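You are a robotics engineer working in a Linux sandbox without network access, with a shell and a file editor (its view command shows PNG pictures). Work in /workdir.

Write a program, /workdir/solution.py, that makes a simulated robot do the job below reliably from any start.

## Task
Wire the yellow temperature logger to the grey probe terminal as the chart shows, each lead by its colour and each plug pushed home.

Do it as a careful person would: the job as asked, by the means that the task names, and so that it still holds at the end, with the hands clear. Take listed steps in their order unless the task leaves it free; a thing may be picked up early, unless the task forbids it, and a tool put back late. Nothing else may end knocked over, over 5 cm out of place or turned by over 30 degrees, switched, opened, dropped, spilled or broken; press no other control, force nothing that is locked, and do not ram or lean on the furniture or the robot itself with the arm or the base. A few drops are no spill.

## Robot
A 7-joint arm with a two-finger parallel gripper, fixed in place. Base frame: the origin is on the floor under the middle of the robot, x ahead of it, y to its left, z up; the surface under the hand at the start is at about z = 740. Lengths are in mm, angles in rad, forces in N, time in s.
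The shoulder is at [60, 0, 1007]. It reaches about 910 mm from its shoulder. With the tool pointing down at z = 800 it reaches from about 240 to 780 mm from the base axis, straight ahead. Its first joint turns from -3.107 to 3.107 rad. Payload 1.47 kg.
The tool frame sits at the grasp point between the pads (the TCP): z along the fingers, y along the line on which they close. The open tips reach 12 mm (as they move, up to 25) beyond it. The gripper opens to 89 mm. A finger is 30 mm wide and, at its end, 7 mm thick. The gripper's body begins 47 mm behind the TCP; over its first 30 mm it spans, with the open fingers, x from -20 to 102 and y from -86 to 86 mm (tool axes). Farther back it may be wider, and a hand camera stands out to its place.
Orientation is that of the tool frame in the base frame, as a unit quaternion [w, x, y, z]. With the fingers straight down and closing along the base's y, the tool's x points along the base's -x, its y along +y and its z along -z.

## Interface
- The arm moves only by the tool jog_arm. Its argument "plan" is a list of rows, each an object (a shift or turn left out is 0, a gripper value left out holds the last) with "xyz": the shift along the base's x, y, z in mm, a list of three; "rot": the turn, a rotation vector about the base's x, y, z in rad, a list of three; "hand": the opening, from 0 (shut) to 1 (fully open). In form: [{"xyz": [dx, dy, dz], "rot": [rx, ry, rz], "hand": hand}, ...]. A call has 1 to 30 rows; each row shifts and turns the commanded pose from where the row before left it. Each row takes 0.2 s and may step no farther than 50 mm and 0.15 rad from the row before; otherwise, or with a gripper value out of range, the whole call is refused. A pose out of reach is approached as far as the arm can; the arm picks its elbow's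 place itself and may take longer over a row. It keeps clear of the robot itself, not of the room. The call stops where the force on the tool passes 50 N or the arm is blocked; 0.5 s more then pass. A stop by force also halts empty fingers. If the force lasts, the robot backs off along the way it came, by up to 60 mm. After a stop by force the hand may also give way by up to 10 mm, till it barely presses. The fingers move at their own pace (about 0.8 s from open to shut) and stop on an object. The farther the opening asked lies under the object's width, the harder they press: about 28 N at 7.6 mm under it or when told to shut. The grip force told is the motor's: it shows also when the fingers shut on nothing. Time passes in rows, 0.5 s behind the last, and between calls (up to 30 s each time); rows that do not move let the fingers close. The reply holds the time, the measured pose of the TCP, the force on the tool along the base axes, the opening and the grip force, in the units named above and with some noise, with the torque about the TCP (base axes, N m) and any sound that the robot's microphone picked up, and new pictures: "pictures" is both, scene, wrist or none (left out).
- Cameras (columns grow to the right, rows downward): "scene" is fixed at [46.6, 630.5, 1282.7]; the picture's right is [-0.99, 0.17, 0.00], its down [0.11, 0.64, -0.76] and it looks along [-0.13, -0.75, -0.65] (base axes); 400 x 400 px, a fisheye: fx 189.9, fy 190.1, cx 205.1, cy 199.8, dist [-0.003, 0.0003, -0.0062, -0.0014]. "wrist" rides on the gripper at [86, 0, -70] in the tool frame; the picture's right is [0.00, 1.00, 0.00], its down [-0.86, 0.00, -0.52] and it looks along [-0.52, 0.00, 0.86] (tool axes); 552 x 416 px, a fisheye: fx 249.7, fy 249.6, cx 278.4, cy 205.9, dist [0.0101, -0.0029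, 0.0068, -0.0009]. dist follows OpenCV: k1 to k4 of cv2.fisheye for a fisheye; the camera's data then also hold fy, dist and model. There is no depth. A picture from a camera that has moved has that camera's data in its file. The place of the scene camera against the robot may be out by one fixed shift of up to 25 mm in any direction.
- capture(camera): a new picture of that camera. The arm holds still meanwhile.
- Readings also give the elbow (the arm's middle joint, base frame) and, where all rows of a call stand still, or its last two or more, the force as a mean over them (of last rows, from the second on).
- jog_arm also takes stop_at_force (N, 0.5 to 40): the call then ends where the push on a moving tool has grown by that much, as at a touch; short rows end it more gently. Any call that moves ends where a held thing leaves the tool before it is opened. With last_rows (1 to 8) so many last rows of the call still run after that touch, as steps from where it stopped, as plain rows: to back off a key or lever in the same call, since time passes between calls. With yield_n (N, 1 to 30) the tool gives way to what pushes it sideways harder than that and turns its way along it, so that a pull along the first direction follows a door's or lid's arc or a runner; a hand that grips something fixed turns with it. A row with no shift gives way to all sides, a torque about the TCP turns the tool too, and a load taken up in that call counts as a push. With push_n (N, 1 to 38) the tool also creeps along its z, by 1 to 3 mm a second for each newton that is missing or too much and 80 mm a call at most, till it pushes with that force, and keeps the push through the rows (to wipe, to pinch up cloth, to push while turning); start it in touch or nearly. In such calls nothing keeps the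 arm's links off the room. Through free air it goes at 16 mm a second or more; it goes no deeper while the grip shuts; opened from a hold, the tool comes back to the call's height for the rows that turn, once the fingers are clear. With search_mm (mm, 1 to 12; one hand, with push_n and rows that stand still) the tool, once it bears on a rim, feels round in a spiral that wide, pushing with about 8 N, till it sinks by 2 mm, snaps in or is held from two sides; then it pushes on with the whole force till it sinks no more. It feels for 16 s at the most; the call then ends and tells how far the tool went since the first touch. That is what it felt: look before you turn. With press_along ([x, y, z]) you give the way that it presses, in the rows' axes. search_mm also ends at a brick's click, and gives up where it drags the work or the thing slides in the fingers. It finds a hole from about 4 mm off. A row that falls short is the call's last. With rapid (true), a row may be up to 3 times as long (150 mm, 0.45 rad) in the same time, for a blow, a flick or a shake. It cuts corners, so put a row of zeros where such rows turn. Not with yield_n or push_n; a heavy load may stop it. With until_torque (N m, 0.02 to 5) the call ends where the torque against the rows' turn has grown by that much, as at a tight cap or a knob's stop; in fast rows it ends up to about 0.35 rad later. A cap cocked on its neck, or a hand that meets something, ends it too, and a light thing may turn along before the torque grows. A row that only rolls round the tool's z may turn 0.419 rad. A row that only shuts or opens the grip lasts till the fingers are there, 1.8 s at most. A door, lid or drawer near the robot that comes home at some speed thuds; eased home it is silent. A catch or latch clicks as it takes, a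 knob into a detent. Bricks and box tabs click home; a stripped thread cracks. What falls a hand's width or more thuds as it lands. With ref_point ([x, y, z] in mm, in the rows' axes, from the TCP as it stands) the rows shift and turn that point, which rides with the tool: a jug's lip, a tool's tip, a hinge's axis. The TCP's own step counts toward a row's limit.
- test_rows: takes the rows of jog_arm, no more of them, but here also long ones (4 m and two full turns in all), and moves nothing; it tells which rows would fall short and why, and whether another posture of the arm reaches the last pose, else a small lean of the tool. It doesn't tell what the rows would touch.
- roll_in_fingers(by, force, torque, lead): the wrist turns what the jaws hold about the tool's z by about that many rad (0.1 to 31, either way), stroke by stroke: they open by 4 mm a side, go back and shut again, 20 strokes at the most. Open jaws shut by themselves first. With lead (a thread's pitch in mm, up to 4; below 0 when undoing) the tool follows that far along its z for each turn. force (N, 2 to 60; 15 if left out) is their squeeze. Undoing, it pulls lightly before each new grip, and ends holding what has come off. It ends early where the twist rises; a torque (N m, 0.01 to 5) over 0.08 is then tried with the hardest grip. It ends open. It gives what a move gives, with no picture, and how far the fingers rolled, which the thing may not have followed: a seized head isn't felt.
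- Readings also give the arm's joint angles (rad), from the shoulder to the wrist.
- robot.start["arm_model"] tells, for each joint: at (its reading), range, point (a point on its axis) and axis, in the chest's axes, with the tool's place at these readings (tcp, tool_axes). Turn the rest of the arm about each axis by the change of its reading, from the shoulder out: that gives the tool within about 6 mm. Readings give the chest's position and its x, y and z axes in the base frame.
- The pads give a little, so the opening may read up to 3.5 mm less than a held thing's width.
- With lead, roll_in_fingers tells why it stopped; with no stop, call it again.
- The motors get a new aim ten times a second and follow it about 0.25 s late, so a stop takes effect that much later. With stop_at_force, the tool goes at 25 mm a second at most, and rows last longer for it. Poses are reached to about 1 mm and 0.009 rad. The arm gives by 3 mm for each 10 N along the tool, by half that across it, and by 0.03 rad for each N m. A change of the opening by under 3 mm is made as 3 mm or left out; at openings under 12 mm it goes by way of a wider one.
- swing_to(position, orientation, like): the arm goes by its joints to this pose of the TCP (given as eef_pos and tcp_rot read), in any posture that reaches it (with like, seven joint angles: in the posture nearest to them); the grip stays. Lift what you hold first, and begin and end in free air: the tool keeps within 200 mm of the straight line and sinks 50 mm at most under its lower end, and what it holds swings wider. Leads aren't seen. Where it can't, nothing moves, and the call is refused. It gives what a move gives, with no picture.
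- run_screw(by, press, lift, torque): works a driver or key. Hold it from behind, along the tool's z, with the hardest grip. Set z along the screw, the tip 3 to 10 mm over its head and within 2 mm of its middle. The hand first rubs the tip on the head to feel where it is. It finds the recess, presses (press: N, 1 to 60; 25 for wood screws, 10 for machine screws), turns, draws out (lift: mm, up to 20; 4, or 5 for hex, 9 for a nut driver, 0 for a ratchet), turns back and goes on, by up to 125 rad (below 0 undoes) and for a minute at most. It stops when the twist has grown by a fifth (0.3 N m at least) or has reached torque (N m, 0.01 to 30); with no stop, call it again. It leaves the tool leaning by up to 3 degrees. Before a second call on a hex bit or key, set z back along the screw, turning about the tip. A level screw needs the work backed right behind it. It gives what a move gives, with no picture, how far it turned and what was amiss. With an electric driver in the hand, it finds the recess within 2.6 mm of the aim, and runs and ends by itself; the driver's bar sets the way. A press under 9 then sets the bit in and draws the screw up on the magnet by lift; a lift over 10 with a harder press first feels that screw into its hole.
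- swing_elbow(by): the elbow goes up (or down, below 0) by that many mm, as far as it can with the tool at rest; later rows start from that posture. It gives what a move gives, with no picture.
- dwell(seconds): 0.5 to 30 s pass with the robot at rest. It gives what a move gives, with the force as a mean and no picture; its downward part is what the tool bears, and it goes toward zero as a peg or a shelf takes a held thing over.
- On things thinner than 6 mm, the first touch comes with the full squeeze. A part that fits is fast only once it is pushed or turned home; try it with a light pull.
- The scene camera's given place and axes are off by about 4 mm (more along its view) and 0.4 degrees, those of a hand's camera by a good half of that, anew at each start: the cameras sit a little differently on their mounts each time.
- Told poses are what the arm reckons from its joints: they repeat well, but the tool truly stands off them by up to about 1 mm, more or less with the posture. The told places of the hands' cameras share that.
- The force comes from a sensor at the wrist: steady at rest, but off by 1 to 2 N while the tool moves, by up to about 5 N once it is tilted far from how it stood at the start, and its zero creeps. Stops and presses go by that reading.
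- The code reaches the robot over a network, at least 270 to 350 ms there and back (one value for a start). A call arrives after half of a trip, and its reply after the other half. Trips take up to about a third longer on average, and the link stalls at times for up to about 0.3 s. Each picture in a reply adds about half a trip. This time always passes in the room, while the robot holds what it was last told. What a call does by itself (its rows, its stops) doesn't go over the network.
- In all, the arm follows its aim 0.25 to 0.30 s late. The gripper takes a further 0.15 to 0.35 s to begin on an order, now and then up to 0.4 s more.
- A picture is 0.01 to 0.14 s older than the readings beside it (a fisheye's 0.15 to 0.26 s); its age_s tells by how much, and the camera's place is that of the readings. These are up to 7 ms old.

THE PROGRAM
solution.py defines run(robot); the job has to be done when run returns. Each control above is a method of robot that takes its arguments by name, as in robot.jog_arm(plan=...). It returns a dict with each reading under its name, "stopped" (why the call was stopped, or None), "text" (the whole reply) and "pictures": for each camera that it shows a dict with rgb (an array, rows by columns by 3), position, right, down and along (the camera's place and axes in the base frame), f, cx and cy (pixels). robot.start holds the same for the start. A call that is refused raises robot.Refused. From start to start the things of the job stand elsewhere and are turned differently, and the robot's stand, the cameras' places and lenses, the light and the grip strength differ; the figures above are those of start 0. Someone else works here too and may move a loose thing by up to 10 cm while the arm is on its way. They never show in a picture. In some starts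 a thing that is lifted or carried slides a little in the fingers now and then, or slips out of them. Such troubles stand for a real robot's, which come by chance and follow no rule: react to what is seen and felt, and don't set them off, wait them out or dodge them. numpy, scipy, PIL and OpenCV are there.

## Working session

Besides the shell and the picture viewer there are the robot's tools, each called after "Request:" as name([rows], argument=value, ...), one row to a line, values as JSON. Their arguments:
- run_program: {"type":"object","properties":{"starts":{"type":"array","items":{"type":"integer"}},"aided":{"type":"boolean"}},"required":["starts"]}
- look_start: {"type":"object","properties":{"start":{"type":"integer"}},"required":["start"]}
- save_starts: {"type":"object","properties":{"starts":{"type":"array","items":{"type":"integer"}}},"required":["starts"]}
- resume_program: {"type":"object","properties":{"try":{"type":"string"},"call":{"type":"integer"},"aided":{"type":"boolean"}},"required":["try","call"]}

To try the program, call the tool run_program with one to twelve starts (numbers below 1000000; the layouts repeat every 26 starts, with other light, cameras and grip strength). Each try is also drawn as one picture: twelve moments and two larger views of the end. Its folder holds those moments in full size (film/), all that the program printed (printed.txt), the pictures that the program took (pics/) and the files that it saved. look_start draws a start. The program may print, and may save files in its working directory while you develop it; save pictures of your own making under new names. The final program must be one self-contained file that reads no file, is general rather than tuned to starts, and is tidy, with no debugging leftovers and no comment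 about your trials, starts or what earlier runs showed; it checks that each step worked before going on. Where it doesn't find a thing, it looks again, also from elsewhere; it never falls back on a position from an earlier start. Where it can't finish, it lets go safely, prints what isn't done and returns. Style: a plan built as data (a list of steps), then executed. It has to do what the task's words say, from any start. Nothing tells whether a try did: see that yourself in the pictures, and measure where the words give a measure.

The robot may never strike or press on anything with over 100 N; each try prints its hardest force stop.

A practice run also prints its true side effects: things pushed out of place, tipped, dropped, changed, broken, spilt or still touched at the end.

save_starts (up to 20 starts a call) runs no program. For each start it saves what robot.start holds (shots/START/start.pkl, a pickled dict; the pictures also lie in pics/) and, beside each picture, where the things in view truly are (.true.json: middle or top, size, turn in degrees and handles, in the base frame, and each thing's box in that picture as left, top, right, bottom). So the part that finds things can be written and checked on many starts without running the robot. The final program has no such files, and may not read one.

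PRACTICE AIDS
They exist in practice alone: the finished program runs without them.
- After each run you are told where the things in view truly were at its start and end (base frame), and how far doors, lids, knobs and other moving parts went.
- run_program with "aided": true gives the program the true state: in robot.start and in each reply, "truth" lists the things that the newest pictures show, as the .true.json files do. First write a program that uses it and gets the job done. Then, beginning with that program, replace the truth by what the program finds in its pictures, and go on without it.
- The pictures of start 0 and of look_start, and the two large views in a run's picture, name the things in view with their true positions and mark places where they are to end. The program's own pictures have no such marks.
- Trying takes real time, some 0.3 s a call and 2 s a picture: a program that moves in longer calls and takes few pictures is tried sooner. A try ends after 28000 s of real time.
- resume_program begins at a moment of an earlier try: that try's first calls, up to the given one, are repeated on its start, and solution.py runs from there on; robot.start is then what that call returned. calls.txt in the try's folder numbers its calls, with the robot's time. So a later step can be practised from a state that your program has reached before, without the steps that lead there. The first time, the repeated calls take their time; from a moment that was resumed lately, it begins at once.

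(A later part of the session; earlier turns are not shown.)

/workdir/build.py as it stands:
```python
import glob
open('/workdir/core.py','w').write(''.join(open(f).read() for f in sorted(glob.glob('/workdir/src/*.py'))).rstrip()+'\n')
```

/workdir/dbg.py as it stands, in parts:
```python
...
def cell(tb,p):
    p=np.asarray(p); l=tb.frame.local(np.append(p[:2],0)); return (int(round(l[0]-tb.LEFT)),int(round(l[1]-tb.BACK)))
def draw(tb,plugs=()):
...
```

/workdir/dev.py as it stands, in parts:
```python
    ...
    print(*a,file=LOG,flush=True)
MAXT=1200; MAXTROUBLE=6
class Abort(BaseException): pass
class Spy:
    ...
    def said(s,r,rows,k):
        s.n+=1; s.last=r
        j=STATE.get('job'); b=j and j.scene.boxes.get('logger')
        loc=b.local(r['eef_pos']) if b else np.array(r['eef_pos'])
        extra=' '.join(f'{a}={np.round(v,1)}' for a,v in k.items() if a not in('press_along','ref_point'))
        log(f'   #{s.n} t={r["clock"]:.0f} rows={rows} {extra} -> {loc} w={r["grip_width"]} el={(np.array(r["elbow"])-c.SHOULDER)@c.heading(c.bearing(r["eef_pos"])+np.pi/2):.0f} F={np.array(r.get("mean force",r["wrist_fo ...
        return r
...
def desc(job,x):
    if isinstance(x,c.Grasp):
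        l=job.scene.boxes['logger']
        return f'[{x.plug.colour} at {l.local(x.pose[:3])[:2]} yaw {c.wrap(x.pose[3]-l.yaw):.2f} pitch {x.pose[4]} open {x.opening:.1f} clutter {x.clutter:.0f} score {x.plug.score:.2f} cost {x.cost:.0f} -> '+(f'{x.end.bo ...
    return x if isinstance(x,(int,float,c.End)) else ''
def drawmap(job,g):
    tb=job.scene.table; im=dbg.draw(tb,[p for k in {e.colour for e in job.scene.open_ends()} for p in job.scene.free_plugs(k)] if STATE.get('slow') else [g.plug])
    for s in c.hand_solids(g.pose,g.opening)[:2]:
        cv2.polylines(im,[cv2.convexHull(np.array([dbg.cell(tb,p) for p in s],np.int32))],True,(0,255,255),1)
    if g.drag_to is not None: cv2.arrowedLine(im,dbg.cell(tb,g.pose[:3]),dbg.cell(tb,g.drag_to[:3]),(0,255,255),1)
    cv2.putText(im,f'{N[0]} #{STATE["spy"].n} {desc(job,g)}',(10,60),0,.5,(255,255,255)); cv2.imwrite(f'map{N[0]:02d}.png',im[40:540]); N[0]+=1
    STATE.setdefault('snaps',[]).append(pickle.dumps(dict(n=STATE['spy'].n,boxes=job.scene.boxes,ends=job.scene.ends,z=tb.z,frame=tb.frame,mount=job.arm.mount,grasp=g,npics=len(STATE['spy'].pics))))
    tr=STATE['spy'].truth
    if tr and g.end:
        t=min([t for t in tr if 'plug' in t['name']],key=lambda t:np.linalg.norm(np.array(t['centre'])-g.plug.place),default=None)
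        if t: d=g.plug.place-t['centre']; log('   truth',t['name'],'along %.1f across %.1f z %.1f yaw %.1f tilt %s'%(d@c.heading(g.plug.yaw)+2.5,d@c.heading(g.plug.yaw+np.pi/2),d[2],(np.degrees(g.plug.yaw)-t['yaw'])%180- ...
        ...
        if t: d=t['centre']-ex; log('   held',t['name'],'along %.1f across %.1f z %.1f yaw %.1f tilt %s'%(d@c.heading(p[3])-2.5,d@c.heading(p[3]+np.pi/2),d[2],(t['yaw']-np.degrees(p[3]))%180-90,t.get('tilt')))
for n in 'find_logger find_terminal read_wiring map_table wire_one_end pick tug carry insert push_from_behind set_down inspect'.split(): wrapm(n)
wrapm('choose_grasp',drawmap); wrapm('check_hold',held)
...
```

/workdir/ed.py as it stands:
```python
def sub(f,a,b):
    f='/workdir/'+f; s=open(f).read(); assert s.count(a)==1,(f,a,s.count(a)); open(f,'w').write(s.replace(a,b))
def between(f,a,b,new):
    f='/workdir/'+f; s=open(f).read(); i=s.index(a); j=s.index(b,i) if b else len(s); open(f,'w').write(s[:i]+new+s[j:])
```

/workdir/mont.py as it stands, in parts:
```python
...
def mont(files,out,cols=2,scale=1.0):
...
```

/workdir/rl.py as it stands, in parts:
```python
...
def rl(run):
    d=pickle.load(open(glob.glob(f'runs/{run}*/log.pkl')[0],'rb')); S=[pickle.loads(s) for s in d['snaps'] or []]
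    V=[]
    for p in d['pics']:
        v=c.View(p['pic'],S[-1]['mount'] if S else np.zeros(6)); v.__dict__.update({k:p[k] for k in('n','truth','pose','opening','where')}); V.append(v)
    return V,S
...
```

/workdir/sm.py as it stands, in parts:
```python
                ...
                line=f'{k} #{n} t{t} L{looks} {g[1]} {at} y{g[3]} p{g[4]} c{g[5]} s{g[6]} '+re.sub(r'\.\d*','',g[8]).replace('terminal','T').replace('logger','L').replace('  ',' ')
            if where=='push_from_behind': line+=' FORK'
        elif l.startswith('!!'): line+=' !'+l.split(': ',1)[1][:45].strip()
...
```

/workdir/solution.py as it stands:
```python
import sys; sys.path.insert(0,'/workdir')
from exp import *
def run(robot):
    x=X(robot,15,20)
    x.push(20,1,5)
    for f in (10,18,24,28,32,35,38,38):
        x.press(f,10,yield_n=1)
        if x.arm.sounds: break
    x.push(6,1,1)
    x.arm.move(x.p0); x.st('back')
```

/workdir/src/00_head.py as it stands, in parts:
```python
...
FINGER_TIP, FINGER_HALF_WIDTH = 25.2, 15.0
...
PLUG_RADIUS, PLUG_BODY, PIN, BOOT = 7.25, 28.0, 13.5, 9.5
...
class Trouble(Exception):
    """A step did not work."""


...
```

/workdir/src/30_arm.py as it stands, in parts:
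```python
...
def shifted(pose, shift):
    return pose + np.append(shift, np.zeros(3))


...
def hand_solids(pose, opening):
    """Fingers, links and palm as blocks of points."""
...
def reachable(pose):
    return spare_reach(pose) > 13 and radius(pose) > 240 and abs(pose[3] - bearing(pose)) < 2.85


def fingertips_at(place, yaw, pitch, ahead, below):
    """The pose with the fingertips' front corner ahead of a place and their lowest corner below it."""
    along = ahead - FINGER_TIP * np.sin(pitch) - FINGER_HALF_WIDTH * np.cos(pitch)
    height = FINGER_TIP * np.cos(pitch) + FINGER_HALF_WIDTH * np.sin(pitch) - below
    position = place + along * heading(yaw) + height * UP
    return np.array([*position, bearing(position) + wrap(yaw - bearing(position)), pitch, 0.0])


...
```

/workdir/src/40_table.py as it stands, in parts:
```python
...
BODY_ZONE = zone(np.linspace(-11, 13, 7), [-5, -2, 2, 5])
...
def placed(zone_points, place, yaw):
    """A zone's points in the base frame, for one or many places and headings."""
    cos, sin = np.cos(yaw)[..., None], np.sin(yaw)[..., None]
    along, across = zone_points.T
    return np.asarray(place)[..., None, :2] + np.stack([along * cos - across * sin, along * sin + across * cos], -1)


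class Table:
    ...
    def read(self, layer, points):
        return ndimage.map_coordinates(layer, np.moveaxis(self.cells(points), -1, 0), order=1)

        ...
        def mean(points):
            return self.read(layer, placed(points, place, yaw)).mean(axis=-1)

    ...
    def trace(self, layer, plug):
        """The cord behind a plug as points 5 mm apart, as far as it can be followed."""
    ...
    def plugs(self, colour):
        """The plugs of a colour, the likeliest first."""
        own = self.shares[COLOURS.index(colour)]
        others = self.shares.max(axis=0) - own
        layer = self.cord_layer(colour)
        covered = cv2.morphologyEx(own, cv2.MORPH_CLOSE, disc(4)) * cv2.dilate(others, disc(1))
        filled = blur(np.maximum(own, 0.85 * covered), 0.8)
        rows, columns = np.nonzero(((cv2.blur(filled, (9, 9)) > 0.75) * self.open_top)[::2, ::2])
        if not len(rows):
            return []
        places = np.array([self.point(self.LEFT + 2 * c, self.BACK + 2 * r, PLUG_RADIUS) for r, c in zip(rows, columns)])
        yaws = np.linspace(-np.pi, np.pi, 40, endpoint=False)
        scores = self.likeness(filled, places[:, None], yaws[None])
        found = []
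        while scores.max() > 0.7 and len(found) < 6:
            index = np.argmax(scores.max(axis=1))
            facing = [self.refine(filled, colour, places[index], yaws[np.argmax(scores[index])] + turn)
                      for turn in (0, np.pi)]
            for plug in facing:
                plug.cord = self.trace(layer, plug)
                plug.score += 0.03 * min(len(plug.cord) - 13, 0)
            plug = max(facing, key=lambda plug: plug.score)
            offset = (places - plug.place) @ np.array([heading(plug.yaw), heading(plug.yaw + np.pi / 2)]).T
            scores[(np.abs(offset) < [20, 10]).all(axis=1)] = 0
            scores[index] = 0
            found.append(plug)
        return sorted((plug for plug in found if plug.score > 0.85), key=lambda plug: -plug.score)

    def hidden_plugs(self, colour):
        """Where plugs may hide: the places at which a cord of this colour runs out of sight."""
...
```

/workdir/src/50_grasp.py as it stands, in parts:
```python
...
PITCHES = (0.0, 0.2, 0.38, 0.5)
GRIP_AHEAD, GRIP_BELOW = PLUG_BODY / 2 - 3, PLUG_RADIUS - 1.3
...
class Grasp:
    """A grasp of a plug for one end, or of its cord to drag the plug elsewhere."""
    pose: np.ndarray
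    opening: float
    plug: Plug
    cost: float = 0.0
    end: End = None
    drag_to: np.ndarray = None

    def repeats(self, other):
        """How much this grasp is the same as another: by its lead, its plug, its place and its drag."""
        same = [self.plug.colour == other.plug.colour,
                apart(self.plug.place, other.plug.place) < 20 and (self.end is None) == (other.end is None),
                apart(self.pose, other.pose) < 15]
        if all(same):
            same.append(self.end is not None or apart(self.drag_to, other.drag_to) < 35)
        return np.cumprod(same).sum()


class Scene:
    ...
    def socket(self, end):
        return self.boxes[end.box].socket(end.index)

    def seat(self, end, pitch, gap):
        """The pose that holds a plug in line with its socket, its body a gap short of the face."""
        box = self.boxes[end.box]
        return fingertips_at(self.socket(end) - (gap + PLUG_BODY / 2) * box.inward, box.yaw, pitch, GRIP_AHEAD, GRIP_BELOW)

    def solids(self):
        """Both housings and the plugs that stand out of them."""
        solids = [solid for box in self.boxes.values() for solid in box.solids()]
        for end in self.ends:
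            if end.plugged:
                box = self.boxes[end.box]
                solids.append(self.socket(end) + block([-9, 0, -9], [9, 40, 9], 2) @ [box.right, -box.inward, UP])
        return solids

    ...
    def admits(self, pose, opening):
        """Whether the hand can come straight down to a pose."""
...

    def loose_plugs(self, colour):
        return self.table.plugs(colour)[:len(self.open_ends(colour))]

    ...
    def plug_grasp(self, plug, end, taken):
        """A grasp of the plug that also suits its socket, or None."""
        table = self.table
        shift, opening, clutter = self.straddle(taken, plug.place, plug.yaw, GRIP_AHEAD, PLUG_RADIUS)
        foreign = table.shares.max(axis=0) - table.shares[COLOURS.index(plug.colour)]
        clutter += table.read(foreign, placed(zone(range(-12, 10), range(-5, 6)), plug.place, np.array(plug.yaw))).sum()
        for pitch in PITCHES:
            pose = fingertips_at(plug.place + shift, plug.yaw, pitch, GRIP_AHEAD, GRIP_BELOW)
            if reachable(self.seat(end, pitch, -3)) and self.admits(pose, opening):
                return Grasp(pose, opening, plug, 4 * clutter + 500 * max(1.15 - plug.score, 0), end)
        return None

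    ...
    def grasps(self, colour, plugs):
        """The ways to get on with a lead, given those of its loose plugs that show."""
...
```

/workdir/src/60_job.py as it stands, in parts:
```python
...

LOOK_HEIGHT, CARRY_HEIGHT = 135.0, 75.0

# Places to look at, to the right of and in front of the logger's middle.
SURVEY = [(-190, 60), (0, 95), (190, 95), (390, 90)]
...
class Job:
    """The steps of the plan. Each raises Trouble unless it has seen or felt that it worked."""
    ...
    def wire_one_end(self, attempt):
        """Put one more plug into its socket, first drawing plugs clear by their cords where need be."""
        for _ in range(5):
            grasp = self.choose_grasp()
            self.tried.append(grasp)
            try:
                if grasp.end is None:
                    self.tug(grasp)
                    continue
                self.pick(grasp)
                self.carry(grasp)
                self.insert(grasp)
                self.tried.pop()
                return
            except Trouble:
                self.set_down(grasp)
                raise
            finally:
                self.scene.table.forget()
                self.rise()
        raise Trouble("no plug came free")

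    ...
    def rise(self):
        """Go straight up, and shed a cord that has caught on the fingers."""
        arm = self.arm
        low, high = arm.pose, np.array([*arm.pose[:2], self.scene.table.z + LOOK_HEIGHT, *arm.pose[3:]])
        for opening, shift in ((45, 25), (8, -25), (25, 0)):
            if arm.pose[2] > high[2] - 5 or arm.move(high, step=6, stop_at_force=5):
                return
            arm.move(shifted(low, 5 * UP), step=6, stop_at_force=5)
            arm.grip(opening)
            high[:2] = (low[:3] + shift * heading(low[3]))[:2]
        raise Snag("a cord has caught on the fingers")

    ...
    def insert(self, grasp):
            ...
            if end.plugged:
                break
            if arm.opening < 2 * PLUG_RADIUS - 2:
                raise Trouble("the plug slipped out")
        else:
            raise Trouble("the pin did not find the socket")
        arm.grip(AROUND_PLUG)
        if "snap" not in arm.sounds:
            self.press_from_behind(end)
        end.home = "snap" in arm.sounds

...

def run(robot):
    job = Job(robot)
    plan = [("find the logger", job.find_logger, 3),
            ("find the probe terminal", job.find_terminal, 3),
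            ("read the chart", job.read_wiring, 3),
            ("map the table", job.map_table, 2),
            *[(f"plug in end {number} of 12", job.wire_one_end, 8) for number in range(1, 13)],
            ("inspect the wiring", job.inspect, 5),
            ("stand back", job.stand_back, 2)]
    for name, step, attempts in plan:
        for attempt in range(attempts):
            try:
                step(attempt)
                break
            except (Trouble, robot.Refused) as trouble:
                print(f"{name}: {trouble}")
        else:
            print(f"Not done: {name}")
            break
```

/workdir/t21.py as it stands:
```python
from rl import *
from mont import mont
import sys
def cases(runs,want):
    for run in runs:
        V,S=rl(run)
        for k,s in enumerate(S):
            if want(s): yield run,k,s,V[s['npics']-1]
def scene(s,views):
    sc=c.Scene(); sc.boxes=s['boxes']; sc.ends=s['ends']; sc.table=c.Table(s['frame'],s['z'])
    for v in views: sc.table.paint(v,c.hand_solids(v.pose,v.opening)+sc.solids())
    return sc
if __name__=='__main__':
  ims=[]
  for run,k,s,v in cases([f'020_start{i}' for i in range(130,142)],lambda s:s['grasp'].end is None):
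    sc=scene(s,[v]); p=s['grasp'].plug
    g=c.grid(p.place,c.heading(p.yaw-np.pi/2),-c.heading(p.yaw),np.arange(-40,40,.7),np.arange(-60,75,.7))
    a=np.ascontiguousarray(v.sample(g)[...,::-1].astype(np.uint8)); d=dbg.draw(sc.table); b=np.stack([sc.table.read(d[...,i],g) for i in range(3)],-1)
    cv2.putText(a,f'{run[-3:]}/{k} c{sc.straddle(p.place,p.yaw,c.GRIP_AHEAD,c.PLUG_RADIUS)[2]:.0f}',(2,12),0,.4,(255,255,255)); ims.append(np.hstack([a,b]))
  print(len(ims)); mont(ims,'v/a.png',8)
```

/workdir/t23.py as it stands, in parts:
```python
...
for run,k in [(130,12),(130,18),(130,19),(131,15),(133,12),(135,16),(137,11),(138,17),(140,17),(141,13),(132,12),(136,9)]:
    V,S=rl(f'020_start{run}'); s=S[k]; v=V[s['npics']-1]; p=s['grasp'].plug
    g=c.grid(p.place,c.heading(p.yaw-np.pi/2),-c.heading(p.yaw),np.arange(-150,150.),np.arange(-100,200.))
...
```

```bash
cd /workdir && python3 - <<'E'
from ed import *
G='src/50_grasp.py'; J='src/60_job.py'
between(G,'    def seat(','    def solids(','''    def seat(self, grasp, gap):
        """The pose that holds a plug in line with its socket, its body a gap short of the face."""
        box = self.boxes[grasp.end.box]
        middle = self.socket(grasp.end) - (gap + PLUG_BODY / 2) * box.inward
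        return fingertips_at(middle, box.yaw, grasp.pose[4], GRIP_AHEAD, GRIP_BELOW - grasp.raised)

    def fork_pose(self, end):
        """The pose with the fingers astride the cord, just behind the plug in a socket."""
        box = self.boxes[end.box]
        poses = [fingertips_at(self.socket(end), box.yaw, pitch, -PLUG_BODY - 13, 5 + 2 * FINGER_HALF_WIDTH * np.sin(pitch))
                 for pitch in PITCHES]
        return next((pose for pose in poses if reachable(shifted(pose, 30 * box.inward))), poses[-1])

''')
sub(G,'''            if reachable(self.seat(end, pitch, -3)) and self.admits(pose, opening):
                return Grasp(pose, opening, plug, 4 * clutter + 500 * max(1.15 - plug.score, 0), end)
''','''            grasp = Grasp(pose, opening, plug, 4 * clutter + 500 * max(1.15 - plug.score, 0), end)
            if reachable(self.seat(grasp, -3)) and self.admits(pose, opening):
                return grasp
''')
sub(G,'''    drag_to: np.ndarray = None
''','''    drag_to: np.ndarray = None
    raised: float = 0.0
''')
sub(J,'LOOK_HEIGHT, CARRY_HEIGHT = 135.0, 75.0\n','LOOK_HEIGHT, CARRY_HEIGHT = 135.0, 75.0\nAROUND_PLUG = 2 * PLUG_RADIUS + 8\n')
sub(J,'raise Snag(','raise Stuck(')
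sub('src/00_head.py','''    """A step did not work."""
''','''    """A step did not work, but another attempt may."""


class Stuck(Exception):
    """The job cannot go on."""
''')
between(J,'def run(robot):',None,'''def perform(robot, name, step, attempts):
    for attempt in range(attempts):
        try:
            return step(attempt)
        except (Trouble, robot.Refused) as trouble:
            print(f"{name}: {trouble}")
    raise Stuck(f"could not {name}")


def run(robot):
    job = Job(robot)
    plan = [("find the logger", job.find_logger, 3),
            ("find the probe terminal", job.find_terminal, 3),
            ("read the chart", job.read_wiring, 3),
            ("map the table", job.map_table, 2),
            *[(f"plug in end {number} of 12", job.wire_one_end, 8) for number in range(1, 13)],
            ("inspect the wiring", job.inspect, 5),
            ("stand back", job.stand_back, 2)]
    try:
        for step in plan:
            perform(robot, *step)
        print("All six leads are wired as the chart shows.")
    except Stuck as reason:
        print(f"Not done: {reason}.")
        for end in job.scene.ends:
            if not end.home:
                print(f"Not home: {end}.")
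''')
sub('dev.py','clutter {x.clutter:.0f} ','clutter 0 ')
sub('dev.py','free_plugs','loose_plugs')
sub('dev.py','push_from_behind set_down','press_from_behind press_again set_down')
sub('dev.py','MAXT=1200; MAXTROUBLE=6','MAXT=1900; MAXTROUBLE=9')
sub('dev.py','w={r["grip_width"]} el','w={r["grip_width"]}/{r["grip_force"]:.0f} el')
sub('dev.py',"str(r['stopped'])[:70]","str(r['stopped'])[:45]")
sub('sm.py','push_from_behind','press_from_behind')
sub('sm.py','c{g[5]}','c{g[7]}')
E
python3 build.py; cat > t25.py <<'E'
from t21 import *
import time
ims=[]
for run,k,col in [(137,11,'black'),(137,-1,'black'),(141,-1,'white'),(131,8,'orange'),(132,3,'orange'),(130,8,'green')]:
    V,S=rl(f'020_start{run}'); s=S[k]
    if k==-1:
        s['ends'][[str(e) for e in s['ends']].index(str(s['grasp'].end))].plugged=True; vs=V[s['npics']+1:s['npics']+10]
    else: vs=[v for v in V[S[k-1]['npics']:s['npics']] if v.where=='choose_grasp']
    sc=scene(s,vs); t=time.time(); P=sc.loose_plugs(col); H=sc.table.hidden_plugs(col); t1=time.time(); G=sc.grasps(col,P); print(run,k,len(P),len(H),len(G),t1-t,time.time()-t1)
    im=dbg.draw(sc.table,P+H)
    for g in sorted(G,key=lambda g:g.cost)[:2]:
        print('  ',round(g.cost),g.end)
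        for q in c.hand_solids(g.pose,g.opening)[:2]: cv2.polylines(im,[cv2.convexHull(np.array([dbg.cell(sc.table,p) for p in q],np.int32))],True,(0,255,255),1)
        if g.drag_to is not None: cv2.arrowedLine(im,dbg.cell(sc.table,g.pose[:3]),dbg.cell(sc.table,g.drag_to[:3]),(0,255,255),1)
    ims.append(im[150:530,220:900])
mont(ims,'v/a.png',3)
E
python3 t25.py
```

```text
137 11 1 2 103 0.10465455055236816 0.37575578689575195
   112 None
   116 None
137 -1 0 2 68 0.09456086158752441 0.2543957233428955
   141 None
   150 None
141 -1 0 4 23 0.10069537162780762 0.17720913887023926
   176 None
   192 None
131 8 1 6 27 0.15425539016723633 0.07855916023254395
   346 None
   349 None
132 3 1 8 36 0.2209939956665039 0.0980830192565918
   213 None
   218 None
130 8 1 2 21 0.09398579597473145 0.06870841979980469
   281 None
   286 None
```

View /workdir/v/a.png

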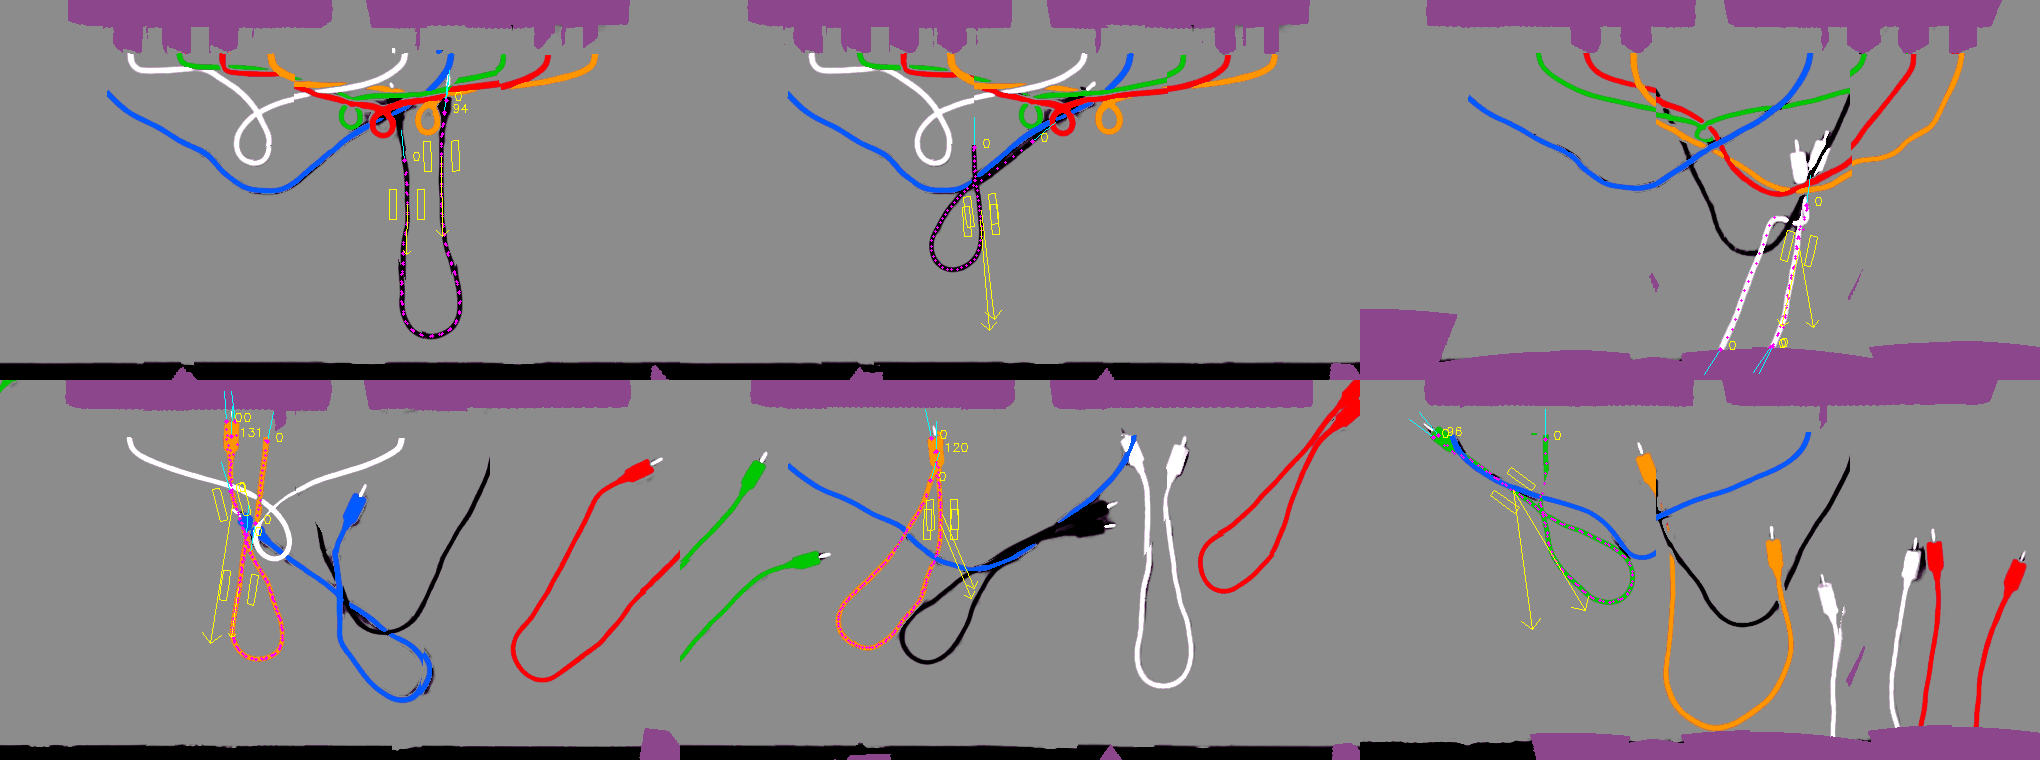

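```bash
cd /workdir && python3 - <<'E'
from ed import *
sub('src/40_table.py','''                plug.cord = self.trace(layer, plug)
                found.append(plug)
        return found
''','''                plug.cord = self.trace(layer, plug)
                beyond = placed(BODY_ZONE + [16, 0], plug.place, np.array(plug.yaw))
                if self.read(self.bare * self.open_top, beyond).mean() < 0.65:
                    found.append(plug)
        return found
''')
E
python3 build.py; python3 t25.py | grep -v None; printf "import sys; sys.path.insert(0,'/workdir')\nfrom dev import run\n" > solution.py
```

```text
137 11 1 2 103 0.10166406631469727 0.3533756732940674
137 -1 0 1 32 0.08693575859069824 0.14752197265625
141 -1 0 4 23 0.10303950309753418 0.17014241218566895
131 8 1 5 27 0.1543731689453125 0.0757913589477539
132 3 1 4 36 0.23278331756591797 0.09998822212219238
130 8 1 0 21 0.08727240562438965 0.0623171329498291
```

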